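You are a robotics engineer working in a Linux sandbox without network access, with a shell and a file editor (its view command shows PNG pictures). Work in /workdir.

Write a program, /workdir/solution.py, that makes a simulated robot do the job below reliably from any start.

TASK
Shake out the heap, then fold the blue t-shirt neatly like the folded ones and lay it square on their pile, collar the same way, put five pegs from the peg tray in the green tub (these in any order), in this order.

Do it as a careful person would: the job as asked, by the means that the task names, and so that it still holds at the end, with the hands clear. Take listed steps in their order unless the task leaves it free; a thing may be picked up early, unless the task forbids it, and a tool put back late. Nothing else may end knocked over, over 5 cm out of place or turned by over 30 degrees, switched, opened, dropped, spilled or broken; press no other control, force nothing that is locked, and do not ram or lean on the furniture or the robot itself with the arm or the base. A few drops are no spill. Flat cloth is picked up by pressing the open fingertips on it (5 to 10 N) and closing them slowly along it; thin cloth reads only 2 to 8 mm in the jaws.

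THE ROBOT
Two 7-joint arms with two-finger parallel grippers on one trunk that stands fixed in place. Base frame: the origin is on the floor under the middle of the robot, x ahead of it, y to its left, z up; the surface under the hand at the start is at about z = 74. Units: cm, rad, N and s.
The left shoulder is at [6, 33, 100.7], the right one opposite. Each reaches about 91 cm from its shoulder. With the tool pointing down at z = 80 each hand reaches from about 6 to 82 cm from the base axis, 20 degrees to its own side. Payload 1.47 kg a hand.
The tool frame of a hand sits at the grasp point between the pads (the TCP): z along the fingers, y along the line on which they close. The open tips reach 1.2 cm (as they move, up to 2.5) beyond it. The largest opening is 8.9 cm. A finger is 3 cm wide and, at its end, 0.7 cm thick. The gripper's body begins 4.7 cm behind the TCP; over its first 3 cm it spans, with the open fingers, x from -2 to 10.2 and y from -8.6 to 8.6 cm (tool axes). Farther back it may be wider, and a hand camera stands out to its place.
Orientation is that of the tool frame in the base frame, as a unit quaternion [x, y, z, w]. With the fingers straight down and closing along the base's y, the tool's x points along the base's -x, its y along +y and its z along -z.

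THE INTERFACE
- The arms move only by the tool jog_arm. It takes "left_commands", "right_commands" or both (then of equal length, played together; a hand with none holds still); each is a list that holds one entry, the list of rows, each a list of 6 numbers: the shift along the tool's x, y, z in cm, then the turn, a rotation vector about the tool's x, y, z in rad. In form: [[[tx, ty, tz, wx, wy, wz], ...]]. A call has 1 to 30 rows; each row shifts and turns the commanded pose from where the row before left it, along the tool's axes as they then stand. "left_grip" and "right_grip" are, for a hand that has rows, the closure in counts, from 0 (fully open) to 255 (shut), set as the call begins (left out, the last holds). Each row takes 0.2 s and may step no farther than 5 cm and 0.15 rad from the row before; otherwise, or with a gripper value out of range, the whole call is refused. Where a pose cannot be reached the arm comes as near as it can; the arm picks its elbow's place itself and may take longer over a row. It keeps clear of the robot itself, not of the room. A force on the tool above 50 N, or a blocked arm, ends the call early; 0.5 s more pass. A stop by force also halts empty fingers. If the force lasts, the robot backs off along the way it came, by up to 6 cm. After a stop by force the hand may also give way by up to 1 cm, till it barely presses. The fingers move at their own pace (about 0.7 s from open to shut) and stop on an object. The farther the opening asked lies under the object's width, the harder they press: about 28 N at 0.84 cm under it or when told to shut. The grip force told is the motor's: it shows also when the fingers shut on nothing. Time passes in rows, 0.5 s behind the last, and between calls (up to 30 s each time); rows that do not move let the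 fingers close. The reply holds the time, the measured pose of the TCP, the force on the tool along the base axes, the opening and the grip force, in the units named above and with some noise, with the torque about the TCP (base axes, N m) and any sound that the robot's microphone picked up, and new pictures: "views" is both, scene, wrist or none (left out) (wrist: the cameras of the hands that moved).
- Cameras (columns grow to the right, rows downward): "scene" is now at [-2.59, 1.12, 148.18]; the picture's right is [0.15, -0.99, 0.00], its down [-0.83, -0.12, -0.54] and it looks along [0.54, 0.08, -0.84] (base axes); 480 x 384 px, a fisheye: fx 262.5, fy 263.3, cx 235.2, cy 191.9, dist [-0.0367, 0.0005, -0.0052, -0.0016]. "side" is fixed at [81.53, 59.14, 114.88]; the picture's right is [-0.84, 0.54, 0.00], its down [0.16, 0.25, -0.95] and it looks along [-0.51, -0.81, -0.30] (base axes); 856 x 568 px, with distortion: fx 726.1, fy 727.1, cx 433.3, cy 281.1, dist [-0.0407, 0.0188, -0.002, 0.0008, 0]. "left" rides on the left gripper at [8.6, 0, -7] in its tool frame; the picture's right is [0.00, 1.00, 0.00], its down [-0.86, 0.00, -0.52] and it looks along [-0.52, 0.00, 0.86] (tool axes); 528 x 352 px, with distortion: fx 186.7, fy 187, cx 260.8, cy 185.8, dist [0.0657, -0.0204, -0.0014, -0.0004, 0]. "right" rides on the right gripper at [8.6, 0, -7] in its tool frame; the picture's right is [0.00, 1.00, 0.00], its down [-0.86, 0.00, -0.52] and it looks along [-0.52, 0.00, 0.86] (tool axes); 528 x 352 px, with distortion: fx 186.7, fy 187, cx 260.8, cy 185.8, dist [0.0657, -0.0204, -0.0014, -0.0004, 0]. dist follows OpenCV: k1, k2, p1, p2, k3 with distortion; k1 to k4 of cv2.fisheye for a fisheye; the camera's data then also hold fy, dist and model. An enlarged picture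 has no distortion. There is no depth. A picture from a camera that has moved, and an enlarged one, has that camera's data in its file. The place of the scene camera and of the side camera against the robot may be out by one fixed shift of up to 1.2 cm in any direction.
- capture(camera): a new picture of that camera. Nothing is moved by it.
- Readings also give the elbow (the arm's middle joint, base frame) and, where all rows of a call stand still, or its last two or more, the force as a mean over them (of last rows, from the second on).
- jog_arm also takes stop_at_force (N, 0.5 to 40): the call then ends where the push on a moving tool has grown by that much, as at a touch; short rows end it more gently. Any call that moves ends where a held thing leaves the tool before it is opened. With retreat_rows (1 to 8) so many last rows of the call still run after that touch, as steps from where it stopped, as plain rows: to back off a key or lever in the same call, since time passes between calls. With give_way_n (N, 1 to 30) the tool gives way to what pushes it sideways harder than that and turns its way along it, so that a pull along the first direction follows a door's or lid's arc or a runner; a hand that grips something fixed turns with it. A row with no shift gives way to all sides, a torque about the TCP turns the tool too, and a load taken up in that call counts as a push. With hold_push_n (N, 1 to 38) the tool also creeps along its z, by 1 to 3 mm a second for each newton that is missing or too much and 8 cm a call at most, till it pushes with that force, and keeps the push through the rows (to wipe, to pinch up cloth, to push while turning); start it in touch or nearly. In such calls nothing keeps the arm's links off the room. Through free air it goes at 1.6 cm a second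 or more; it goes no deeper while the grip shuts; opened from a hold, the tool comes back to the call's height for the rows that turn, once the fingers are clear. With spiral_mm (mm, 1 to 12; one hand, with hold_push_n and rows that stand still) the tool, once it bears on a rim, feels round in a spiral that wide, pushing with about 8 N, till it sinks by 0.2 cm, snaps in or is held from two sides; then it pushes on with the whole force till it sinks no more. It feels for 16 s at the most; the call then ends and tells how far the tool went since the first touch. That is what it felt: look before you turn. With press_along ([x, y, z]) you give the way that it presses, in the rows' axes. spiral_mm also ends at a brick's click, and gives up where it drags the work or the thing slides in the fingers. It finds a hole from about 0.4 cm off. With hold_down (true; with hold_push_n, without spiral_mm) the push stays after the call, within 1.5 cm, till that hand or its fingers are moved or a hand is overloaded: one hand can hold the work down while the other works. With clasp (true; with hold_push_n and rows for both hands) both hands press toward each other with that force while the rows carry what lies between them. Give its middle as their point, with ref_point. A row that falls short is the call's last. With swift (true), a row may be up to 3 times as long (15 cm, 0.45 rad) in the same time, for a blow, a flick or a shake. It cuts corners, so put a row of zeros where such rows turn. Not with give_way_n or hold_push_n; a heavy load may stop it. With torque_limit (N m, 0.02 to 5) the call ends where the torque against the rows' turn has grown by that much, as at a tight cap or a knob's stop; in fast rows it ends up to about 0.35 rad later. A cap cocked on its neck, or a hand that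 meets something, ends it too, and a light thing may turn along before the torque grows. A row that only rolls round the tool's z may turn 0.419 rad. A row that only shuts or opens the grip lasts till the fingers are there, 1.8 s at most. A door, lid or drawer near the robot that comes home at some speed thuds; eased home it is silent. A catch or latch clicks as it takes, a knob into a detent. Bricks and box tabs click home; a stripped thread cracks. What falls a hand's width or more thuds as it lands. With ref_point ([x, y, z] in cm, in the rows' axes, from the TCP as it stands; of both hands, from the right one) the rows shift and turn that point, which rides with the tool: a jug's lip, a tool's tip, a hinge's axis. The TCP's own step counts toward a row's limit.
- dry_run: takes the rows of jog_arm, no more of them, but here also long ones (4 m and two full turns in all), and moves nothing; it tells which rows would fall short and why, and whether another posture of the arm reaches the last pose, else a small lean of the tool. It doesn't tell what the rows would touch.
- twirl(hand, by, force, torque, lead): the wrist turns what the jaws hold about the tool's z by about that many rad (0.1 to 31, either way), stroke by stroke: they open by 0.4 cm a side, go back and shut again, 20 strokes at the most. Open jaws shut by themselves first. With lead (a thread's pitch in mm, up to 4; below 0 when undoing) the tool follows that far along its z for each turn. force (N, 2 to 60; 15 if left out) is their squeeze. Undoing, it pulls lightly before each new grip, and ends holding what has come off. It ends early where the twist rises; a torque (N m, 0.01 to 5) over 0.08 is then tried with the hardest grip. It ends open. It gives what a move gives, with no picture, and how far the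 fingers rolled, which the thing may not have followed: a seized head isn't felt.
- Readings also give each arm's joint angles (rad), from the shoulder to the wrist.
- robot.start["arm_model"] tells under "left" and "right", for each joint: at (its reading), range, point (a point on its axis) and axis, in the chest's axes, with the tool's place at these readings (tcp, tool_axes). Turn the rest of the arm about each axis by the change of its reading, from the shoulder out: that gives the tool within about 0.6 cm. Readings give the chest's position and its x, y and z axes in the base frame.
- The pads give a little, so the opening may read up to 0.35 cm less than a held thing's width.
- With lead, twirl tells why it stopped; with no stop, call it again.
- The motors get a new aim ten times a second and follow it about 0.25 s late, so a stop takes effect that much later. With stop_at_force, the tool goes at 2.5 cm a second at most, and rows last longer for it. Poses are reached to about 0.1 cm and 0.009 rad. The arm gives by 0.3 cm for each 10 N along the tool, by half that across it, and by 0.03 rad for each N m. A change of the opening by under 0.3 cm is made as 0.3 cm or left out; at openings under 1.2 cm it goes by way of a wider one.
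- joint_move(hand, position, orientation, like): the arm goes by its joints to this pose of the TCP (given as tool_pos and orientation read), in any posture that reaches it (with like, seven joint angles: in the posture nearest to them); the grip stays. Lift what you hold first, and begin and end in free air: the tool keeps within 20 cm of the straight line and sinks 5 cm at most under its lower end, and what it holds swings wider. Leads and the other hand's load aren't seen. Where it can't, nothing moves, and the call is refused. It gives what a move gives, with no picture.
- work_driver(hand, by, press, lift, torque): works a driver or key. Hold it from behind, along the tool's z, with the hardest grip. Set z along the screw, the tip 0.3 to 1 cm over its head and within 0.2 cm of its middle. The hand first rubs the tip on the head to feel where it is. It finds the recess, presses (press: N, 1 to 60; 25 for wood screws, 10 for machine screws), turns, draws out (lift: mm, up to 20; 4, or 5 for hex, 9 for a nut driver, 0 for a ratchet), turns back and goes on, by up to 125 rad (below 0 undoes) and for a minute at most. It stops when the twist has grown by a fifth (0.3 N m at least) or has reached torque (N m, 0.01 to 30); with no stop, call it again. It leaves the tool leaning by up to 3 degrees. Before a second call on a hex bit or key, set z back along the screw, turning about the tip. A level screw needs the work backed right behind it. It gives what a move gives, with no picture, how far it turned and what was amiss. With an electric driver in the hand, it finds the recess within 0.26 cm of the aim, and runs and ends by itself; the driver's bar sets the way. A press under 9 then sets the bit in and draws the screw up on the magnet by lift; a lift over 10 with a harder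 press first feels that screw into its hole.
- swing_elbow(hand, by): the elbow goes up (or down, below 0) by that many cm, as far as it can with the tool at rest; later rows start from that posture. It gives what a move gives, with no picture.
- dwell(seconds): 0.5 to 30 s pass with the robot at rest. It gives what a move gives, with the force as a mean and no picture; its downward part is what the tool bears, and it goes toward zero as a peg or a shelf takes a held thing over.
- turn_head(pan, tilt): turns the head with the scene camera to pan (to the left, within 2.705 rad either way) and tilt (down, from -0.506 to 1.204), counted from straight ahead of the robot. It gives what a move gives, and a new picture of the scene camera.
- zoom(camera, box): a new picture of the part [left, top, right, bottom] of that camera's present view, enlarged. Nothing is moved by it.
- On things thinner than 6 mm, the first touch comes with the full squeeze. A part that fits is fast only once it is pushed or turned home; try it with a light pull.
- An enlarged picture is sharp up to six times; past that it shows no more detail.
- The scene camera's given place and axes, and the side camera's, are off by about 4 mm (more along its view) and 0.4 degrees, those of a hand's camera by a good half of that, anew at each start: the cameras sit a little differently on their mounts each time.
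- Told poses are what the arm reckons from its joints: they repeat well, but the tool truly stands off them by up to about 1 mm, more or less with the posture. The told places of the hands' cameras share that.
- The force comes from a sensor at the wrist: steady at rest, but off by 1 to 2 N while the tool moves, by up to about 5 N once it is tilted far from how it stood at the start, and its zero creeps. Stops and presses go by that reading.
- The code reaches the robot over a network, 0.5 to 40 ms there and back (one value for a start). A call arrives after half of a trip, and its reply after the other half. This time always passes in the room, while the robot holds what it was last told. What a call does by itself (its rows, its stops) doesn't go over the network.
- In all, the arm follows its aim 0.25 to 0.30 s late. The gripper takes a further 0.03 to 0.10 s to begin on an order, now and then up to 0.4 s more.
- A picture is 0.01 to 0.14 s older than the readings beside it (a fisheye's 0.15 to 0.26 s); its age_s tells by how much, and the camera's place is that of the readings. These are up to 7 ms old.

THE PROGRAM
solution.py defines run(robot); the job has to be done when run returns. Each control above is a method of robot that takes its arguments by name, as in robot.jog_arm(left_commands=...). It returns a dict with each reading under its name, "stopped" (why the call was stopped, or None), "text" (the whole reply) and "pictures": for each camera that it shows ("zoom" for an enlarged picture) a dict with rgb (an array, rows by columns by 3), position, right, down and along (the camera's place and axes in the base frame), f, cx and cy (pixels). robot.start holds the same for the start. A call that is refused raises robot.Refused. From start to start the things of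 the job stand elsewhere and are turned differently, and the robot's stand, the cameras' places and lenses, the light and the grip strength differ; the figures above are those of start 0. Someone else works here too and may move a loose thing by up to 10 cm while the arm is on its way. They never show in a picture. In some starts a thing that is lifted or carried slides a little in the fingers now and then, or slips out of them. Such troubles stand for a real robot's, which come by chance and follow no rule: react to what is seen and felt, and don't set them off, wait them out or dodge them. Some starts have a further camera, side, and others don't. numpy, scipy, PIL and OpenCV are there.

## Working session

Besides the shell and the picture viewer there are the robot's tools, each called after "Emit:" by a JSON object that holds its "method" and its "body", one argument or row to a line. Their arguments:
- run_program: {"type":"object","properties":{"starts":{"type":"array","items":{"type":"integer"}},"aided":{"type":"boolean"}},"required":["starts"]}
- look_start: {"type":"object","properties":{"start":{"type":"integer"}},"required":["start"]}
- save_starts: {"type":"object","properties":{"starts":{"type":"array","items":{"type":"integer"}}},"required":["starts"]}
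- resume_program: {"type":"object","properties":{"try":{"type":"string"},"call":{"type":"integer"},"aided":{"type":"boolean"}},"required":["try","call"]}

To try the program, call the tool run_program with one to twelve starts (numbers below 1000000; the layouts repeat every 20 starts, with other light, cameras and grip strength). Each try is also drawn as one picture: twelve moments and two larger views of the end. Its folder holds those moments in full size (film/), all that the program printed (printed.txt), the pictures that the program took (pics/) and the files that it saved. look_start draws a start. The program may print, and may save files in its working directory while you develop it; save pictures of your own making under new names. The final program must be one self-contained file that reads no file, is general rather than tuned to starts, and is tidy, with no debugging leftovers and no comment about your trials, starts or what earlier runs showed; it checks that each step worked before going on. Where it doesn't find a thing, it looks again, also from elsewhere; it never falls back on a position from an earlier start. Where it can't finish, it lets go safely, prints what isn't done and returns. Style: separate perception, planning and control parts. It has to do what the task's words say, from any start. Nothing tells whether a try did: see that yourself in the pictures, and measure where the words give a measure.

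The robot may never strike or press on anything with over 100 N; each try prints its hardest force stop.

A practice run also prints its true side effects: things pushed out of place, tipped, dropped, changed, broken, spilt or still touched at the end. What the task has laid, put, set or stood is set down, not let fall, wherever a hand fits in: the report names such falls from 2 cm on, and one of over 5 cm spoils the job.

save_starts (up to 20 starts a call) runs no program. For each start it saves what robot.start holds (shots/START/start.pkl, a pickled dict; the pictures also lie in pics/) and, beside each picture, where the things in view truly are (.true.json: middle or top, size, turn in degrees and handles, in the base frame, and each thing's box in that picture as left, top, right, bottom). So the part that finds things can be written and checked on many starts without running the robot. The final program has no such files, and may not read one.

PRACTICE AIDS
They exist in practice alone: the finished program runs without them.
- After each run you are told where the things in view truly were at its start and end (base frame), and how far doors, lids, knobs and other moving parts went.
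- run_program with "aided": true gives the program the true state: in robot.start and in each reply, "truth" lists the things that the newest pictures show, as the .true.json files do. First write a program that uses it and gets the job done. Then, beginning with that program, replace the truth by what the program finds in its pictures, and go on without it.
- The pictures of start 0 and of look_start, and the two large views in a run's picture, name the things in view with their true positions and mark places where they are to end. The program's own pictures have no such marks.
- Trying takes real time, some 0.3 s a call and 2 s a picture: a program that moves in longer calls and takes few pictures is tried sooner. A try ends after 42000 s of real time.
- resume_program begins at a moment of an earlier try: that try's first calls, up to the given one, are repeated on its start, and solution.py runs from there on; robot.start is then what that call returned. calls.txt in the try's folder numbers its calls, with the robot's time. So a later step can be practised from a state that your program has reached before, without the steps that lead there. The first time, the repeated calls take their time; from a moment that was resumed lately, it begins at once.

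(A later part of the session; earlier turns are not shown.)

Emit:
{"method": "run_program", "body": {
  "starts": [8,9,10,11,12,13,14,15,16,17,18,19],
  "aided": true
}}

```text
start 8: the program ran to its end; ended at 289 s after 156 calls; force stops 0; side effects: none; picture: runs/029_start8/film.png
truly, at the start (base frame, cm): blue t-shirt middle [56.3, 10.2, 78.4], its own corners (two of the hem, then the upper outer ends) [[65.8, 11.1, 74.5], [55.3, 8.3, 74.2], [64.3, 22.8, 75.1], [63.3, 4.2, 74.1]], the middle of its top edge [45.4, 13.3, 74.5], 12% lying open; peg middle [41.1, -33.0, 75.3], turned -88.0 degrees; tub top [59.4, -32.5, 74.4], turned -83.0 degrees; peg middle [40.4, -29.0, 75.3], turned -95.0 degrees; peg middle [39.7, -25.0, 75.3], turned -86.0 degrees; peg middle [40.2, -41.0, 75.3], turned -89.0 degrees; peg middle [39.5, -37.0, 75.3], turned -96.0 degrees; peg tray middle [40.3, -33.0, 74.6], turned -91.0 degrees; green tub middle [59.4, -32.5, 77.0], turned -83.0 degrees
truly, at the end (base frame, cm): blue t-shirt middle [50.1, 3.5, 75.7], its own corners (two of the hem, then the upper outer ends) [[38.1, 2.4, 78.1], [37.9, -0.3, 75.8], [40.0, -4.6, 78.0], [63.8, 16.7, 74.3]], the middle of its top edge [30.5, 8.4, 74.4], 26% lying open; peg middle [41.1, -33.0, 75.3], turned -88.0 degrees; tub top [59.4, -32.5, 74.4], turned -83.0 degrees; peg middle [40.4, -29.0, 75.3], turned -95.0 degrees; peg middle [39.7, -25.0, 75.3], turned -86.0 degrees; peg middle [40.2, -41.0, 75.3], turned -89.0 degrees; peg middle [39.5, -37.0, 75.3], turned -96.0 degrees; green tub middle [59.4, -32.5, 77.0], turned -83.0 degrees; peg tray middle [40.3, -33.0, 74.6], turned -91.0 degrees
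Not done: a hand was stopped on its way: stopped in row 2 (right hand): the arm was blocked; the commanded pose is now the measured one

start 9: the program ran to its end; ended at 487 s after 262 calls; force stops 0; side effects: none; picture: runs/029_start9/film.png
truly, at the start (base frame, cm): blue t-shirt middle [56.3, 15.2, 78.4], its own corners (two of the hem, then the upper outer ends) [[65.8, 16.1, 74.5], [55.3, 13.3, 74.2], [64.3, 27.8, 75.1], [63.3, 9.2, 74.1]], the middle of its top edge [45.4, 18.3, 74.5], 12% lying open; peg middle [39.9, -36.3, 75.3], turned -76.0 degrees; tub top [56.7, -28.6, 74.4], turned -89.0 degrees; peg middle [39.0, -28.3, 75.3], turned -75.0 degrees; peg middle [37.4, -24.6, 75.3], turned -82.0 degrees; peg middle [38.2, -32.6, 75.3], turned -83.0 degrees; peg middle [35.8, -20.8, 75.3], turned -73.0 degrees; peg tray middle [38.2, -28.5, 74.6], turned -78.0 degrees; green tub middle [56.7, -28.6, 77.0], turned -89.0 degrees
truly, at the end (base frame, cm): blue t-shirt middle [65.1, 17.5, 75.9], its own corners (two of the hem, then the upper outer ends) [[63.0, 25.8, 74.1], [83.3, 33.8, 76.3], [69.4, 27.7, 79.1], [71.1, 0.5, 77.2]], the middle of its top edge [45.6, 7.8, 74.2], 34% lying open; peg middle [57.2, -32.0, 75.2], turned -96.0 degrees; tub top [56.7, -28.6, 74.4], turned -89.0 degrees; peg middle [56.8, -24.6, 75.2], turned -88.0 degrees; peg middle [57.3, -28.5, 75.2], turned -85.0 degrees; peg middle [57.3, -30.1, 75.2], turned -87.0 degrees; peg middle [57.0, -26.6, 75.1], turned -175.0 degrees; peg tray middle [38.2, -28.5, 74.6], turned -78.0 degrees; folded t-shirt middle [50.4, 63.0, 77.4], turned -96.0 degrees; green tub middle [56.7, -28.6, 77.0], turned -89.0 degrees; folded t-shirt middle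 [51.7, 62.4, 75.4], turned -97.0 degrees; linen tray middle [50.9, 63.0, 74.6], turned -96.0 degrees

start 10: the program ran to its end; ended at 436 s after 256 calls; force stops 0; side effects: none; picture: runs/029_start10/film.png
truly, at the start (base frame, cm): blue t-shirt middle [49.7, 14.7, 78.4], its own corners (two of the hem, then the upper outer ends) [[40.2, 13.8, 74.5], [50.7, 16.5, 74.2], [41.7, 2.0, 75.1], [42.7, 20.6, 74.1]], the middle of its top edge [60.6, 11.5, 74.5], 12% lying open; peg middle [34.1, -40.5, 75.3], turned -90.0 degrees; tub top [52.4, -30.8, 74.4], turned -91.0 degrees; peg middle [35.2, -32.5, 75.3], turned -89.0 degrees; peg middle [33.4, -36.5, 75.3], turned -97.0 degrees; peg middle [34.6, -28.5, 75.3], turned -96.0 degrees; peg middle [33.9, -24.5, 75.3], turned -87.0 degrees; green tub middle [52.4, -30.8, 77.0], turned -91.0 degrees; peg tray middle [34.4, -32.5, 74.6], turned -92.0 degrees
truly, at the end (base frame, cm): blue t-shirt middle [39.2, 57.7, 79.9], its own corners (two of the hem, then the upper outer ends) [[48.9, 62.7, 78.7], [45.0, 52.1, 78.6], [42.4, 48.5, 78.5], [41.2, 68.9, 78.9]], the middle of its top edge [59.1, 56.9, 78.8], 28% lying open; peg middle [52.6, -33.6, 75.2], turned -91.0 degrees; tub top [52.4, -30.8, 74.4], turned -91.0 degrees; peg middle [52.5, -27.6, 75.2], turned -88.0 degrees; peg middle [52.9, -29.3, 75.2], turned -89.0 degrees; peg middle [52.9, -30.9, 75.1], turned 178.0 degrees; peg middle [52.6, -29.1, 76.8], turned -90.0 degrees; folded t-shirt middle [44.0, 57.7, 77.4], turned -85.0 degrees; green tub middle [52.4, -30.8, 77.0], turned -91.0 degrees; folded t-shirt middle [45.1, 58.5, 75.4], turned -86.0 degrees; peg tray middle [34.4, -32.5, 74.6], turned -92.0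 degrees; linen tray middle [44.4, 57.8, 74.6], turned -86.0 degrees

start 11: the program ran to its end; ended at 449 s after 266 calls; force stops 0; side effects: none; picture: runs/029_start11/film.png
truly, at the start (base frame, cm): blue t-shirt middle [54.7, 4.7, 78.4], its own corners (two of the hem, then the upper outer ends) [[45.2, 3.8, 74.5], [55.7, 6.5, 74.2], [46.7, -8.0, 75.1], [47.7, 10.7, 74.1]], the middle of its top edge [65.6, 1.5, 74.5], 12% lying open; peg middle [36.7, -58.8, 75.3], turned 89.0 degrees; tub top [55.1, -38.9, 74.4], turned -87.0 degrees; peg middle [37.9, -46.9, 75.3], turned 79.0 degrees; peg middle [36.3, -54.8, 75.3], turned 80.0 degrees; peg middle [35.9, -50.7, 75.3], turned 87.0 degrees; peg middle [37.5, -42.8, 75.3], turned 86.0 degrees; peg tray middle [36.7, -50.8, 74.6], turned 84.0 degrees; green tub middle [55.1, -38.9, 77.0], turned -87.0 degrees
truly, at the end (base frame, cm): blue t-shirt middle [48.4, 0.1, 75.4], its own corners (two of the hem, then the upper outer ends) [[35.2, 11.1, 76.2], [38.8, -11.5, 75.1], [40.1, -3.5, 76.9], [41.5, 1.2, 76.7]], the middle of its top edge [30.5, -1.7, 74.2], 30% lying open; peg middle [55.4, -42.2, 75.2], turned 95.0 degrees; tub top [55.1, -38.9, 74.4], turned -87.0 degrees; peg middle [55.2, -35.7, 75.2], turned 90.0 degrees; peg middle [55.5, -38.7, 75.2], turned 92.0 degrees; peg middle [55.3, -40.4, 76.1], turned 90.0 degrees; peg middle [55.1, -37.1, 76.3], turned 95.0 degrees; folded t-shirt middle [57.9, 47.6, 77.4], turned -86.0 degrees; green tub middle [55.1, -38.9, 77.0], turned -87.0 degrees; folded t-shirt middle [59.0, 48.3, 75.4], turned -86.0 degrees; linen tray middle [58.3, 47.6, 74.6], turned -86.0 degrees; peg tray middle [36.7, -50.8, 74.6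], turned 84.0 degrees

start 12: the program ran to its end; ended at 504 s after 289 calls; force stops 0; side effects: ts linen was pushed out of place; picture: runs/029_start12/film.png
truly, at the start (base frame, cm): blue t-shirt middle [54.7, 19.7, 78.4], its own corners (two of the hem, then the upper outer ends) [[45.2, 18.8, 74.5], [55.7, 21.5, 74.2], [46.7, 7.0, 75.1], [47.7, 25.7, 74.1]], the middle of its top edge [65.6, 16.5, 74.5], 12% lying open; peg middle [37.8, -31.8, 75.3], turned -101.0 degrees; tub top [56.6, -24.1, 74.4], turned -91.0 degrees; peg middle [38.2, -35.9, 75.3], turned -94.0 degrees; peg middle [39.9, -28.0, 75.3], turned -93.0 degrees; peg middle [39.5, -24.0, 75.3], turned -100.0 degrees; peg middle [39.1, -19.9, 75.3], turned -91.0 degrees; peg tray middle [39.1, -27.9, 74.6], turned -96.0 degrees; green tub middle [56.6, -24.1, 77.0], turned -91.0 degrees
truly, at the end (base frame, cm): blue t-shirt middle [40.9, 42.2, 79.5], its own corners (two of the hem, then the upper outer ends) [[53.3, 49.5, 78.6], [48.1, 34.4, 78.6], [43.5, 29.2, 76.5], [43.9, 48.0, 78.7]], the middle of its top edge [59.4, 43.7, 78.8], 30% lying open; peg middle [56.6, -27.6, 75.2], turned -96.0 degrees; tub top [56.6, -24.1, 74.4], turned -91.0 degrees; peg middle [56.6, -20.6, 75.2], turned -87.0 degrees; peg middle [57.0, -24.4, 75.2], turned -92.0 degrees; peg middle [56.7, -25.9, 75.1], turned -4.0 degrees; peg middle [57.0, -22.3, 75.1], turned -177.0 degrees; folded t-shirt middle [44.8, 43.2, 77.4], turned -91.0 degrees; folded t-shirt middle [46.1, 43.1, 75.4], turned -92.0 degrees; peg tray middle [39.1, -27.9, 74.6], turned -96.0 degrees; linen tray middle [45.3, 42.6, 74.6], turned -92.0 degrees; green tub middle [56.6, -24.1, 77.0],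 turned -91.0 degrees

start 13: the program ran to its end; ended at 548 s after 293 calls; force stops 0; side effects: none; picture: runs/029_start13/film.png
truly, at the start (base frame, cm): blue t-shirt middle [54.7, 9.7, 78.4], its own corners (two of the hem, then the upper outer ends) [[45.2, 8.8, 74.5], [55.7, 11.5, 74.2], [46.7, -3.0, 75.1], [47.7, 15.7, 74.1]], the middle of its top edge [65.6, 6.5, 74.5], 12% lying open; peg middle [40.9, -22.3, 75.3], turned 77.0 degrees; tub top [57.7, -32.7, 74.4], turned -94.0 degrees; peg middle [38.1, -29.9, 75.3], turned 78.0 degrees; peg middle [37.7, -38.0, 75.3], turned 80.0 degrees; peg middle [37.9, -34.0, 75.3], turned 71.0 degrees; peg middle [40.7, -26.4, 75.3], turned 70.0 degrees; peg tray middle [38.9, -30.1, 74.6], turned 75.0 degrees; green tub middle [57.7, -32.7, 77.0], turned -94.0 degrees
truly, at the end (base frame, cm): blue t-shirt middle [49.1, 6.8, 75.6], its own corners (two of the hem, then the upper outer ends) [[57.0, 17.5, 80.2], [39.0, -4.6, 75.5], [43.9, -2.2, 75.2], [43.7, 27.6, 75.0]], the middle of its top edge [29.7, -0.6, 74.2], 33% lying open; peg middle [57.8, -36.3, 75.2], turned 90.0 degrees; tub top [57.7, -32.7, 74.4], turned -94.0 degrees; peg middle [57.9, -28.7, 75.2], turned 84.0 degrees; peg middle [57.6, -32.6, 75.2], turned 85.0 degrees; peg middle [57.1, -34.2, 75.1], turned -1.0 degrees; peg middle [57.8, -30.8, 75.2], turned 85.0 degrees; folded t-shirt middle [50.1, 54.3, 77.4], turned -88.0 degrees; peg tray middle [38.9, -30.1, 74.6], turned 75.0 degrees; folded t-shirt middle [51.2, 54.8, 75.4], turned -88.0 degrees; linen tray middle [50.5, 54.4, 74.6], turned -88.0 degrees; green tub middle [57.7, -32.7, 77.0], turned -94.0 degrees

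start 14: the program ran to its end; ended at 517 s after 287 calls; force stops 0; side effects: none; picture: runs/029_start14/film.png
truly, at the start (base frame, cm): blue t-shirt middle [56.3, 15.2, 78.4], its own corners (two of the hem, then the upper outer ends) [[65.8, 16.1, 74.5], [55.3, 13.3, 74.2], [64.3, 27.8, 75.1], [63.3, 9.2, 74.1]], the middle of its top edge [45.4, 18.3, 74.5], 12% lying open; peg middle [35.3, -25.1, 75.3], turned -98.0 degrees; tub top [53.9, -26.2, 74.4], turned -70.0 degrees; peg middle [36.4, -17.1, 75.3], turned -97.0 degrees; peg middle [37.0, -21.1, 75.3], turned -90.0 degrees; peg middle [35.8, -13.1, 75.3], turned -88.0 degrees; peg middle [35.9, -29.1, 75.3], turned -91.0 degrees; peg tray middle [36.2, -21.1, 74.6], turned -93.0 degrees; green tub middle [53.9, -26.2, 77.0], turned -70.0 degrees
truly, at the end (base frame, cm): blue t-shirt middle [58.8, 16.8, 77.6], its own corners (two of the hem, then the upper outer ends) [[61.8, 14.3, 74.1], [60.1, 20.0, 76.2], [72.0, 19.5, 77.3], [50.8, 9.0, 74.1]], the middle of its top edge [48.5, 14.8, 80.8], 14% lying open; peg middle [55.3, -29.2, 75.2], turned -77.0 degrees; tub top [53.9, -26.2, 74.4], turned -70.0 degrees; peg middle [53.2, -23.2, 75.2], turned -68.0 degrees; peg middle [54.5, -25.2, 75.2], turned -73.0 degrees; peg middle [54.7, -27.4, 75.1], turned 18.0 degrees; peg middle [53.7, -24.9, 76.8], turned -69.0 degrees; green tub middle [53.9, -26.2, 77.0], turned -70.0 degrees; peg tray middle [36.2, -21.1, 74.6], turned -93.0 degrees; folded t-shirt middle [59.3, 63.2, 77.4], turned -94.0 degrees; folded t-shirt middle [60.6, 62.8, 75.4], turned -94.0 degrees; linen tray middle [59.8, 63.2, 74.6], turned -94.0 degrees

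start 15: the program ran to its end; ended at 483 s after 265 calls; force stops 0; side effects: none; picture: runs/029_start15/film.png
truly, at the start (base frame, cm): blue t-shirt middle [54.7, 19.7, 78.4], its own corners (two of the hem, then the upper outer ends) [[45.2, 18.8, 74.5], [55.7, 21.5, 74.2], [46.7, 7.0, 75.1], [47.7, 25.7, 74.1]], the middle of its top edge [65.6, 16.5, 74.5], 12% lying open; peg middle [36.2, -42.1, 75.3], turned 85.0 degrees; tub top [55.6, -23.3, 74.4], turned -104.0 degrees; peg middle [36.0, -33.9, 75.3], turned 83.0 degrees; peg middle [38.2, -26.2, 75.3], turned 82.0 degrees; peg middle [38.3, -30.3, 75.3], turned 75.0 degrees; peg middle [36.1, -38.0, 75.3], turned 76.0 degrees; peg tray middle [36.8, -34.1, 74.6], turned 80.0 degrees; green tub middle [55.6, -23.3, 77.0], turned -104.0 degrees
truly, at the end (base frame, cm): blue t-shirt middle [50.7, 12.5, 74.9], its own corners (two of the hem, then the upper outer ends) [[70.8, 27.0, 76.9], [72.3, 1.8, 76.5], [43.2, -13.5, 74.1], [34.5, 34.8, 75.1]], the middle of its top edge [24.7, 5.8, 72.5], 61% lying open; peg middle [55.0, -26.5, 75.2], turned 79.0 degrees; tub top [55.6, -23.3, 74.4], turned -104.0 degrees; peg middle [56.3, -19.0, 75.2], turned 76.0 degrees; peg middle [55.6, -23.2, 75.2], turned 74.0 degrees; peg middle [54.5, -24.4, 75.2], turned 79.0 degrees; peg middle [56.2, -20.8, 75.1], turned 165.0 degrees; peg tray middle [36.8, -34.1, 74.6], turned 80.0 degrees; green tub middle [55.6, -23.3, 77.0], turned -104.0 degrees; folded t-shirt middle [52.8, 63.8, 77.4], turned -90.0 degrees; folded t-shirt middle [54.1, 63.9, 75.4], turned -91.0 degrees; linen tray middle [53.2, 63.9, 74.6], turned -91.0 degrees

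start 16: the program ran to its end; ended at 481 s after 263 calls; force stops 0; side effects: none; picture: runs/029_start16/film.png
truly, at the start (base frame, cm): blue t-shirt middle [49.7, 9.7, 78.4], its own corners (two of the hem, then the upper outer ends) [[40.2, 8.8, 74.5], [50.7, 11.5, 74.2], [41.7, -3.0, 75.1], [42.7, 15.6, 74.1]], the middle of its top edge [60.6, 6.5, 74.5], 12% lying open; peg middle [35.8, -23.8, 75.3], turned 70.0 degrees; tub top [52.9, -31.2, 74.4], turned -84.0 degrees; peg middle [31.3, -35.0, 75.3], turned 64.0 degrees; peg middle [32.1, -31.0, 75.3], turned 71.0 degrees; peg middle [30.6, -39.0, 75.3], turned 73.0 degrees; peg middle [35.0, -27.9, 75.3], turned 63.0 degrees; green tub middle [52.9, -31.2, 77.0], turned -84.0 degrees; peg tray middle [32.8, -31.3, 74.6], turned 68.0 degrees
truly, at the end (base frame, cm): blue t-shirt middle [53.1, 9.7, 75.2], its own corners (two of the hem, then the upper outer ends) [[43.4, -19.9, 74.2], [21.0, 13.2, 74.0], [57.3, 34.0, 75.3], [69.6, -4.1, 76.6]], the middle of its top edge [68.1, 18.8, 77.0], 52% lying open; peg middle [53.3, -34.4, 75.2], turned 97.0 degrees; tub top [52.9, -31.2, 74.4], turned -84.0 degrees; peg middle [53.0, -28.0, 75.2], turned 93.0 degrees; peg middle [52.8, -30.9, 75.2], turned 93.0 degrees; peg middle [52.9, -32.6, 75.1], turned 9.0 degrees; peg middle [52.9, -29.4, 76.4], turned 98.0 degrees; folded t-shirt middle [46.2, 53.2, 77.4], turned -89.0 degrees; folded t-shirt middle [47.4, 53.5, 75.4], turned -90.0 degrees; green tub middle [52.9, -31.2, 77.0], turned -84.0 degrees; linen tray middle [46.7, 53.3, 74.6], turned -90.0 degrees; peg tray middle [32.8, -31.3, 74.6], turned 68.0 degrees

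start 17: the program ran to its end; ended at 404 s after 231 calls; force stops 0; side effects: none; picture: runs/029_start17/film.png
truly, at the start (base frame, cm): blue t-shirt middle [51.3, 15.1, 78.4], its own corners (two of the hem, then the upper outer ends) [[60.8, 16.0, 74.5], [50.3, 13.3, 74.2], [59.3, 27.8, 75.1], [58.3, 9.2, 74.1]], the middle of its top edge [40.4, 18.3, 74.5], 12% lying open; peg middle [34.7, -27.2, 75.3], turned -81.0 degrees; tub top [54.0, -22.9, 74.4], turned -84.0 degrees; peg middle [32.3, -19.4, 75.3], turned -79.0 degrees; peg middle [34.7, -35.2, 75.3], turned -82.0 degrees; peg middle [33.5, -31.3, 75.3], turned -89.0 degrees; peg middle [33.5, -23.3, 75.3], turned -88.0 degrees; green tub middle [54.0, -22.9, 77.0], turned -84.0 degrees; peg tray middle [33.9, -27.3, 74.6], turned -84.0 degrees
truly, at the end (base frame, cm): blue t-shirt middle [49.6, 20.6, 75.4], its own corners (two of the hem, then the upper outer ends) [[27.8, 29.5, 76.1], [50.6, 18.0, 74.9], [64.8, 24.8, 74.8], [31.2, 35.8, 76.0]], the middle of its top edge [39.2, 24.2, 75.5], 30% lying open; peg middle [54.7, -26.6, 75.2], turned -87.0 degrees; tub top [54.0, -22.9, 74.4], turned -84.0 degrees; peg middle [53.7, -18.7, 75.2], turned -83.0 degrees; peg middle [54.1, -22.7, 75.2], turned -82.0 degrees; peg middle [54.7, -24.9, 75.1], turned 6.0 degrees; peg middle [53.6, -20.4, 75.1], turned -173.0 degrees; folded t-shirt middle [50.0, 62.4, 77.4], turned -93.0 degrees; peg tray middle [33.9, -27.3, 74.6], turned -84.0 degrees; green tub middle [54.0, -22.9, 77.0], turned -84.0 degrees; folded t-shirt middle [51.3, 62.1, 75.4], turned -94.0 degrees; linen tray middle [50.4, 62.4, 74.6], turned -93.0 degrees

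start 18: the program ran to its end; ended at 533 s after 306 calls; force stops 0; side effects: none; picture: runs/029_start18/film.png
truly, at the start (base frame, cm): blue t-shirt middle [49.7, 14.7, 78.4], its own corners (two of the hem, then the upper outer ends) [[40.2, 13.8, 74.5], [50.7, 16.5, 74.2], [41.7, 2.0, 75.1], [42.7, 20.6, 74.1]], the middle of its top edge [60.6, 11.5, 74.5], 12% lying open; peg middle [30.2, -30.6, 75.3], turned 112.0 degrees; tub top [53.0, -32.7, 74.4], turned -97.0 degrees; peg middle [32.3, -34.1, 75.3], turned 105.0 degrees; peg middle [32.1, -38.4, 75.3], turned 113.0 degrees; peg middle [34.2, -41.9, 75.3], turned 106.0 degrees; peg middle [36.3, -45.4, 75.3], turned 115.0 degrees; peg tray middle [32.9, -38.1, 74.6], turned 110.0 degrees; green tub middle [53.0, -32.7, 77.0], turned -97.0 degrees
truly, at the end (base frame, cm): blue t-shirt middle [43.0, 5.8, 75.5], its own corners (two of the hem, then the upper outer ends) [[31.8, 14.3, 75.7], [31.3, -5.4, 75.0], [34.9, 5.3, 76.5], [37.2, 13.3, 79.1]], the middle of its top edge [24.2, 5.3, 74.2], 28% lying open; peg middle [52.6, -36.2, 75.2], turned 82.0 degrees; tub top [53.0, -32.7, 74.4], turned -97.0 degrees; peg middle [53.5, -29.8, 75.2], turned 81.0 degrees; peg middle [53.0, -32.5, 75.2], turned 82.0 degrees; peg middle [52.9, -34.2, 75.1], turned -7.0 degrees; peg middle [53.2, -31.3, 76.8], turned 82.0 degrees; folded t-shirt middle [45.8, 58.8, 77.4], turned -90.0 degrees; green tub middle [53.0, -32.7, 77.0], turned -97.0 degrees; folded t-shirt middle [47.1, 58.9, 75.4], turned -91.0 degrees; peg tray middle [32.9, -38.1, 74.6], turned 110.0 degrees; linen tray middle [46.2, 58.8, 74.6], turned -90.0 degrees

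start 19: the program ran to its end; ended at 466 s after 269 calls; force stops 0; side effects: none; picture: runs/029_start19/film.png
truly, at the start (base frame, cm): blue t-shirt middle [49.7, 14.7, 78.4], its own corners (two of the hem, then the upper outer ends) [[40.2, 13.8, 74.5], [50.7, 16.5, 74.2], [41.7, 2.0, 75.1], [42.7, 20.6, 74.1]], the middle of its top edge [60.6, 11.5, 74.5], 12% lying open; peg middle [31.3, -35.7, 75.3], turned -92.0 degrees; tub top [48.8, -32.5, 74.4], turned -94.0 degrees; peg middle [32.7, -31.7, 75.3], turned -84.0 degrees; peg middle [32.3, -39.7, 75.3], turned -85.0 degrees; peg middle [31.7, -27.7, 75.3], turned -91.0 degrees; peg middle [30.7, -23.8, 75.3], turned -82.0 degrees; peg tray middle [31.9, -31.7, 74.6], turned -87.0 degrees; green tub middle [48.8, -32.5, 77.0], turned -94.0 degrees
truly, at the end (base frame, cm): blue t-shirt middle [41.6, 57.6, 79.9], its own corners (two of the hem, then the upper outer ends) [[55.3, 63.4, 78.7], [51.9, 57.3, 78.6], [44.4, 49.8, 78.5], [45.3, 60.9, 79.2]], the middle of its top edge [60.4, 56.2, 78.6], 27% lying open; peg middle [48.8, -35.4, 75.2], turned -99.0 degrees; tub top [48.8, -32.5, 74.4], turned -94.0 degrees; peg middle [49.5, -27.8, 75.2], turned -95.0 degrees; peg middle [49.2, -32.0, 75.2], turned -89.0 degrees; peg middle [49.2, -33.6, 75.2], turned -98.0 degrees; peg middle [48.9, -29.5, 75.1], turned 172.0 degrees; folded t-shirt middle [45.1, 58.4, 77.4], turned -88.0 degrees; green tub middle [48.8, -32.5, 77.0], turned -94.0 degrees; folded t-shirt middle [46.2, 58.8, 75.4], turned -89.0 degrees; peg tray middle [31.9, -31.7, 74.6], turned -87.0 degrees; linen tray middle [45.5, 58.5, 74.6], turned -88.0 degrees
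```

```bash
cd /workdir; for k in 8 9 10 11 12 13; do echo "=== $k"; grep -E "^\[|next|body|FACING|overshoot|folded|STACK|TROUBLE|STOPPED|REFUSED|SHORT|MISS|NO COLLAR|THIN|Traceback|DEV" runs/029_start$k/log.txt | grep -vE "shut L|peg L|in tub" | sed -E 's/ L \[.*//' | cut -c1-220; done
```

```text
=== 8
[29 39.9s 500] hang
[35 58.2s 859] trailed
[43 76.3s 1143] hang
[45 86.1s 1305] trailed
[63 114.5s 1834] two-hand hang
[65 123.8s 2020] laid
   next lowest
[81 150.8s 2649] two-hand hang
[83 159.3s 2834] laid
   next HEM
[97 191.9s 3275] hem hang
[100 201.6s 3434] hem lay
   body <[29.7  6.4] 5.9 > width 46.9 shoulders [29.72, 28.19]
   FACING 0.0066 truth front False
   overshoot {'left': 4.3, 'right': 3.35} further {'left': -10.5, 'right': -10.5} tension 0.45
   overshoot {'left': 1.35, 'right': 0.3} further {'left': -3.19, 'right': -4.8} tension 1.21
   overshoot {'left': -0.07, 'right': -0.56} further {'left': -0.89, 'right': -4.29} tension 1.22
[115 221.5s 3708] crossed
   folded <[28.9  6.3] 5.9 > length 37.04 [37.24, 36.93, 37.04, 36.31, 36.23] left [11.74, 22.06, 27.17, 30.46, 30.24, 29.18, 23.59] right [18.19, 25.62, 26.92, 27.67, 28.08, 24.43, 24.42]
   overshoot {'left': 0.85, 'right': 0.53} further {'left': -2, 'right': -2} tension 2.7
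   overshoot {'left': 0.25, 'right': -0.05} further {'left': -0.56, 'right': -1.1} tension 2.41
[132 253.6s 4121] side right
   folded <[29.7 -2.7] 5.9 > length 36.91 [37.34, 37.41, 36.84, nan, nan] left [19.85, 29.76, 35.65, 40.02, 39.43, 37.51, 31.37] right [4.85, 5.37, 5.87, 5.86, 5.8, 5.87, 5.62]
   overshoot {'right': 5.55, 'left': 5.25} further {'left': -2, 'right': -2} tension 3.33
   STOPPED jog_arm stopped in row 3 (right hand): the arm was blocked (forearm on something outside); the commanded pose is now the measured one
TROUBLE a hand was stopped on its way: stopped in row 3 (right hand): the arm was blocked (forearm on something outside); the commanded pose is now the measured one
[142 276.6s 4512] trouble
   STOPPED jog_arm stopped in row 2 (right hand): the arm was blocked (forearm on something outside); the commanded pose is now the measured one
TROUBLE let_go a hand was stopped on its way: stopped in row 2 (right hand): the arm was blocked (forearm on something outside); the commanded pose is now the measured one
   STOPPED jog_arm stopped in row 2 (right hand): the arm was blocked (forearm on something outside); the commanded pose is now the measured one
TROUBLE let_go a hand was stopped on its way: stopped in row 2 (right hand): the arm was blocked (forearm on something outside); the commanded pose is now the measured one
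   STOPPED jog_arm stopped in row 2 (right hand): the arm was blocked (forearm on something outside); the commanded pose is now the measured one
TROUBLE let_go a hand was stopped on its way: stopped in row 2 (right hand): the arm was blocked (forearm on something outside); the commanded pose is now the measured one
   STOPPED jog_arm stopped in row 2 (right hand): the arm was blocked; the commanded pose is now the measured one
   STOPPED jog_arm stopped in row 2 (right hand): the arm was blocked; the commanded pose is now the measured one
TROUBLE let_go a hand was stopped on its way: stopped in row 2 (right hand): the arm was blocked; the commanded pose is now the measured one
   STOPPED jog_arm stopped in row 2 (right hand): the arm was blocked (forearm on something outside); the commanded pose is now the measured one
TROUBLE let_go a hand was stopped on its way: stopped in row 2 (right hand): the arm was blocked (forearm on something outside); the commanded pose is now the measured one
   STOPPED jog_arm stopped in row 2 (right hand): the arm was blocked; the commanded pose is now the measured one
TROUBLE let_go a hand was stopped on its way: stopped in row 2 (right hand): the arm was blocked; the commanded pose is now the measured one
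[156 288.6s 4666] end
=== 9
[29 41.4s 524] hang
[35 57.3s 876] trailed
[42 77.1s 1210] hang
[44 86.0s 1362] trailed
[61 118.7s 2003] two-hand hang
[63 128.4s 2198] laid
   next lowest
[79 157.9s 2817] two-hand hang
[81 166.3s 2964] laid
   next lowest
[103 202.9s 3651] two-hand hang
[105 211.0s 3811] laid
   next lowest
[124 240.6s 4396] two-hand hang
[126 250.3s 4590] laid
   next HEM
[141 284.8s 5001] hem hang
[144 293.1s 5117] hem lay
   body <[26. 15.] -1.2 > width 45.36 shoulders [28.33, 27.61]
[152 307.7s 5308] hem hang
[155 316.9s 5432] hem lay
   body <[26.4 14.7] -0.4 > width 45.81 shoulders [27.86, 29.15]
[161 327.8s 5572] two-hand hang
[163 336.0s 5674] laid
   next lowest
[184 371.1s 6174] two-hand hang
[186 380.9s 6300] laid
   next lowest
TROUBLE DEV front end took too long
[193 394.3s 6469] trouble
DEV pegs anyway DEV front end took too long
[262 486.5s 6639] end
=== 10
[29 40.6s 544] hang
[35 55.6s 935] trailed
[42 70.1s 1187] hang
[44 79.3s 1355] trailed
[61 108.7s 1999] two-hand hang
[63 117.5s 2201] laid
   next lowest
[79 150.5s 2989] two-hand hang
[81 160.1s 3191] laid
   next HEM
[96 194.3s 3652] hem hang
[99 204.0s 3813] hem lay
   body <[22.6  2.8] 8.5 > width 46.57 shoulders [29.08, 27.53]
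   FACING 0.0079 truth front False
   overshoot {'left': 4.61, 'right': 4.03} further {'left': -10.5, 'right': -10.5} tension 0.58
   overshoot {'left': 0.77, 'right': 0.75} further {'left': -2.66, 'right': -3.65} tension 1.32
   overshoot {'left': 0.45, 'right': 0.35} further {'left': -1.35, 'right': -2.38} tension 1.05
[114 224.1s 4063] crossed
   folded <[22.2  2.3] 8.5 > length 37.53 [37.42, 37.5, 37.54, 37.47, 37.03] left [12.63, 23.57, 30.4, 29.42, 29.12, 24.63, 24.8] right [14.6, 23.18, 26.93, 26.28, 24.9, 23.63, 23.93]
   overshoot {'left': 0.29, 'right': 0.68} further {'left': -2, 'right': -2} tension 8.82
   overshoot {'left': -0.16, 'right': 0.15} further {'left': -1.5, 'right': -0.84} tension 10.02
[131 254.0s 4434] side right
   folded <[20.7  3.3] 8.5 > length 38.08 [39.47, 38.78, 38.08, 37.38, nan] left [9.73, 21.05, 22.8, 28.45, 27.55, 26.3, 21.9] right [13.88, 14.77, 15.38, 16.82, 17.03, 16.97, 15.93]
   overshoot {'right': 1.57, 'left': 0.71} further {'left': -2, 'right': -2} tension 2.34
   overshoot {'right': 0.65, 'left': -0.27} further {'left': -0.79, 'right': 0.67} tension 3.02
   overshoot {'right': 0.21, 'left': -0.41} further {'left': -1.25, 'right': 1.78} tension 5.22
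[150 284.6s 4811] side left
   folded <[21.6  3.4] 8.5 > length 37.69 [nan, 39.25, 37.66, 36.54, nan] left [11.39, 14.97, 14.92, 14.97, 15.21, 15.08, 14.84] right [13.39, 14.38, 14.8, 15.81, 16.24, 15.75, 14.61]
[157 292.8s 4820] rim
   folded <[21.6  3.3] 7.0 > length 37.7 [nan, 39.29, 37.7, 36.89, nan] left [12.21, 15.41, 15.44, 15.68, 16.01, 15.9, 15.79] right [13.09, 13.98, 14.22, 14.95, 15.47, 14.88, 13.83]
[170 319.3s 5065] packet hang
[172 325.2s 5178] above
[174 327.6s 5220] touch
[176 332.4s 5330] laid
[186 343.8s 5397] stacked
{'name': 'blue t-shirt', 'centre': [39.5, 42.4, 79.9], 'corners': [[24.9, 55.4, 80.9], [24.9, 29.2, 79.4], [58.5, 34.8, 80.6], [55.0, 56.8, 79.7]], 'top_z': 83.2, 'own_corners': [[49.1, 47.5, 78.7], [45.4, 36.9, 78.6], [
   STACK far,left,near,right [-0.1  2.1  5.3  0.7] <[42.4 43.1] 1.4 [39.6 30.5]>
[191 349.4s 5416] rim
[256 436.0s 5534] end
=== 11
[29 42.3s 504] hang
[35 58.3s 880] trailed
[42 75.6s 1147] hang
[44 85.6s 1326] trailed
[63 118.5s 2022] two-hand hang
[65 127.2s 2208] laid
   next lowest
[84 162.2s 2967] two-hand hang
[86 171.5s 3156] laid
   next HEM
[100 201.9s 3578] hem hang
[103 211.0s 3736] hem lay
   body <[27.5 -1.7] 1.8 > width 46.67 shoulders [28.04, 28.52]
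   FACING 0.0402 truth front True
[108 229.2s 4060] sideways
[127 270.3s 4501] hem hang
[130 278.7s 4639] hem lay
   body <[28.8 -1.1] 3.9 > width 46.87 shoulders [29.6, 29.5]
   FACING 0.0068 truth front False
   overshoot {'left': 2.47, 'right': 2.22} further {'left': -10.5, 'right': -10.5} tension 1.66
   overshoot {'left': 1.04, 'right': 0.78} further {'left': -6.31, 'right': -6.73} tension 1.47
   overshoot {'left': 0.62, 'right': 0.21} further {'left': -4.55, 'right': -5.41} tension 1.1
   overshoot {'left': -0.1, 'right': -0.18} further {'left': -3.49, 'right': -5.06} tension 1.33
[147 297.7s 4879] crossed
   folded <[28.7 -2.7] 3.9 > length 36.39 [36.18, 36.18, 36.42, 36.43, 34.62] left [15.31, 26.01, 31.05, 29.38, 26.74, 25.08, 24.98] right [12.83, 23.74, 28.01, 25.87, 22.68, 22.65, 22.74]
   overshoot {'left': 1.19, 'right': 0.32} further {'left': -2, 'right': -2} tension 0.57
   overshoot {'left': 0.52, 'right': -0.23} further {'left': 0.01, 'right': -1.45} tension 1.19
   overshoot {'left': 0.12, 'right': -0.5} further {'left': 0.89, 'right': -1.84} tension 2.03
[166 331.2s 5284] side right
   folded <[28.8 -1.6] 3.9 > length 36.44 [36.37, 36.38, 36.57, 36.02, nan] left [13.59, 24.33, 29.65, 27.78, 25.22, 23.18, 23.11] right [14.29, 15.56, 15.86, 16.11, 15.93, 15.53, 14.47]
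   overshoot {'right': 0.98, 'left': 0.19} further {'left': -2, 'right': -2} tension 1.92
   overshoot {'right': 0.17, 'left': -0.26} further {'left': -1.67, 'right': -0.34} tension 2.03
[183 364.4s 5735] side left
   folded <[29.3 -2.1] 3.9 > length 36.71 [nan, 37.0, 36.74, 35.68, nan] left [14.59, 15.32, 15.24, 15.34, 15.47, 15.45, 15.08] right [12.28, 14.34, 14.43, 14.57, 14.09, 13.71, 12.67]
TROUBLE the pile can't be made out
[202 371.0s 5747] trouble
DEV pegs anyway the pile can't be made out
[266 449.5s 5836] end
=== 12
[29 44.0s 535] hang
[35 61.2s 920] trailed
[42 77.4s 1195] hang
[44 87.0s 1367] trailed
[62 119.3s 2062] two-hand hang
[64 128.3s 2272] laid
   next lowest
[81 159.6s 3017] two-hand hang
[83 167.9s 3195] laid
   next HEM
[98 198.3s 3581] hem hang
[101 206.9s 3728] hem lay
   body <[26.8 10. ] 7.3 > width 47.17 shoulders [27.4, 27.3]
[108 218.9s 3948] hem hang
[111 227.4s 4123] hem lay
   body <[27.4  8.8] 9.1 > width 46.98 shoulders [27.55, 27.39]
   FACING 0.0058 truth front False
   overshoot {'left': 3.79, 'right': 3.08} further {'left': -10.5, 'right': -10.5} tension 1.71
   overshoot {'left': 1.69, 'right': 0.7} further {'left': -4.05, 'right': -5.26} tension 1.57
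   overshoot {'left': 0.0, 'right': -0.38} further {'left': -1.19, 'right': -4.06} tension 1.79
[126 246.7s 4371] crossed
   folded <[27.1  8.8] 9.1 > length 36.2 [36.53, 36.57, 36.2, 36.05, 35.96] left [12.75, 22.77, 26.35, 27.81, 25.89, 24.06, 24.3] right [14.94, 23.3, 27.35, 24.9, 23.83, 23.58, 24.05]
   overshoot {'left': 1.01, 'right': 0.83} further {'left': -2, 'right': -2} tension 7.53
   overshoot {'left': 0.2, 'right': 0.09} further {'left': -0.28, 'right': -0.59} tension 7.76
[143 278.5s 4761] side right
   folded <[26.7  9.5] 9.1 > length 36.96 [37.04, 37.21, 36.84, 35.93, nan] left [10.54, 20.97, 24.51, 26.05, 24.15, 22.23, 22.1] right [13.91, 15.15, 15.45, 15.51, 15.43, 15.65, 15.2]
   overshoot {'right': 0.85, 'left': 0.19} further {'left': -2, 'right': -2} tension 5.54
   overshoot {'right': 0.23, 'left': -0.07} further {'left': -1.67, 'right': -0.56} tension 8.15
[160 307.2s 5117] side left
   folded <[27.   9.8] 9.1 > length 36.91 [nan, 37.31, 36.86, 36.81, nan] left [11.28, 14.48, 14.54, 14.25, 14.11, 14.02, 13.91] right [13.51, 14.78, 15.05, 14.94, 14.65, 14.75, 14.23]
   folded <[27.1  9.9] 8.8 > length 36.84 [nan, 37.19, 36.81, 36.86, nan] left [11.16, 14.37, 14.51, 14.26, 14.11, 14.05, 14.0] right [13.76, 14.8, 15.05, 15.01, 14.66, 14.72, 14.17]
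[173 334.6s 5465] drawn aside
[179 342.6s 5473] rim
   folded <[26.7  1.6] 8.7 > length 36.55 [nan, 37.17, 36.55, 36.01, nan] left [10.97, 14.09, 14.14, 14.0, 13.86, 13.67, 13.53] right [13.76, 15.41, 15.61, 15.72, 15.56, 15.66, 15.33]
[192 370.9s 5707] packet hang
[194 376.2s 5787] above
[196 378.8s 5822] touch
[198 383.4s 5900] laid
[208 395.9s 5967] stacked
{'name': 'blue t-shirt', 'centre': [40.9, 41.7, 79.6], 'corners': [[26.8, 56.1, 80.4], [25.5, 31.1, 79.8], [55.9, 29.1, 78.7], [55.3, 56.7, 80.0]], 'top_z': 83.7, 'own_corners': [[53.4, 48.8, 78.6], [48.0, 33.7, 78.6], [
   STACK far,left,near,right [-0.1  2.   4.4  3.6] <[42.9 41.2] -1.4 [39. 33.]>
[213 401.8s 6028] rim
[219 410.0s 6138] rim
[225 418.7s 6248] rim
[289 504.1s 6393] end
=== 13
[31 43.6s 516] hang
[37 58.5s 888] trailed
[44 76.7s 1186] hang
[46 86.8s 1384] trailed
[65 121.5s 2015] two-hand hang
[67 129.8s 2161] laid
   next lowest
[86 164.6s 2720] two-hand hang
[88 173.3s 2863] laid
   next lowest
[110 211.0s 3505] two-hand hang
[112 220.1s 3677] laid
   next lowest
[131 253.7s 4393] two-hand hang
[133 262.0s 4559] laid
   next HEM
[148 293.7s 4924] hem hang
[151 303.7s 5071] hem lay
   body <[30.4  2.8] 9.0 > width 46.54 shoulders [32.02, 26.84]
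   FACING 0.0344 truth front True
[156 321.7s 5337] sideways
[177 366.2s 5738] hem hang
[180 375.5s 5829] hem lay
   body <[29.9  9.3] -0.5 > width 48.11 shoulders [23.39, 30.5]
   FACING 0.0074 truth front False
   overshoot {'left': 1.68, 'right': 3.06} further {'left': -10.5, 'right': -10.5} tension 0.89
   overshoot {'left': -0.22, 'right': 0.95} further {'left': -7.65, 'right': -5.31} tension 1.08
   overshoot {'left': -0.83, 'right': 0.08} further {'left': -8.03, 'right': -3.69} tension 1.21
[195 394.7s 5995] crossed
   folded <[29.6  9.3] -0.5 > length 36.28 [34.94, 35.68, 36.28, 36.63, 36.29] left [22.09, 23.14, 27.27, 26.96, 26.51, 25.97, 25.56] right [16.87, 23.85, 28.71, 30.35, 27.76, 24.91, 23.23]
   overshoot {'left': 0.17, 'right': -0.85} further {'left': -2, 'right': -2} tension 0.65
[210 427.1s 6317] side right
   folded <[29.7  8.3] -0.5 > length 36.25 [35.33, 35.9, 36.25, 36.01, nan] left [22.41, 23.47, 26.72, 27.01, 26.44, 25.76, 25.27] right [13.74, 13.69, 12.98, 13.11, 12.82, 12.46, 11.98]
   overshoot {'right': 7.04, 'left': 1.84} further {'left': -2, 'right': -2} tension 5.03
   overshoot {'right': 5.77, 'left': -0.4} further {'left': 1.13, 'right': 6.0} tension 10.36
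   overshoot {'right': 4.38, 'left': -1.81} further {'left': 0.63, 'right': 14.0} tension 0.19
   STOPPED jog_arm stopped in row 4 (right hand): the held thing left the tool; the commanded pose is now the measured one
TROUBLE a hand was stopped on its way: stopped in row 4 (right hand): the held thing left the tool; the commanded pose is now the measured one
[225 460.4s 6705] trouble
DEV pegs anyway a hand was stopped on its way: stopped in row 4 (right hand): the held thing left the tool; the commanded pose is now the measured one
[293 548.1s 6870] end
```

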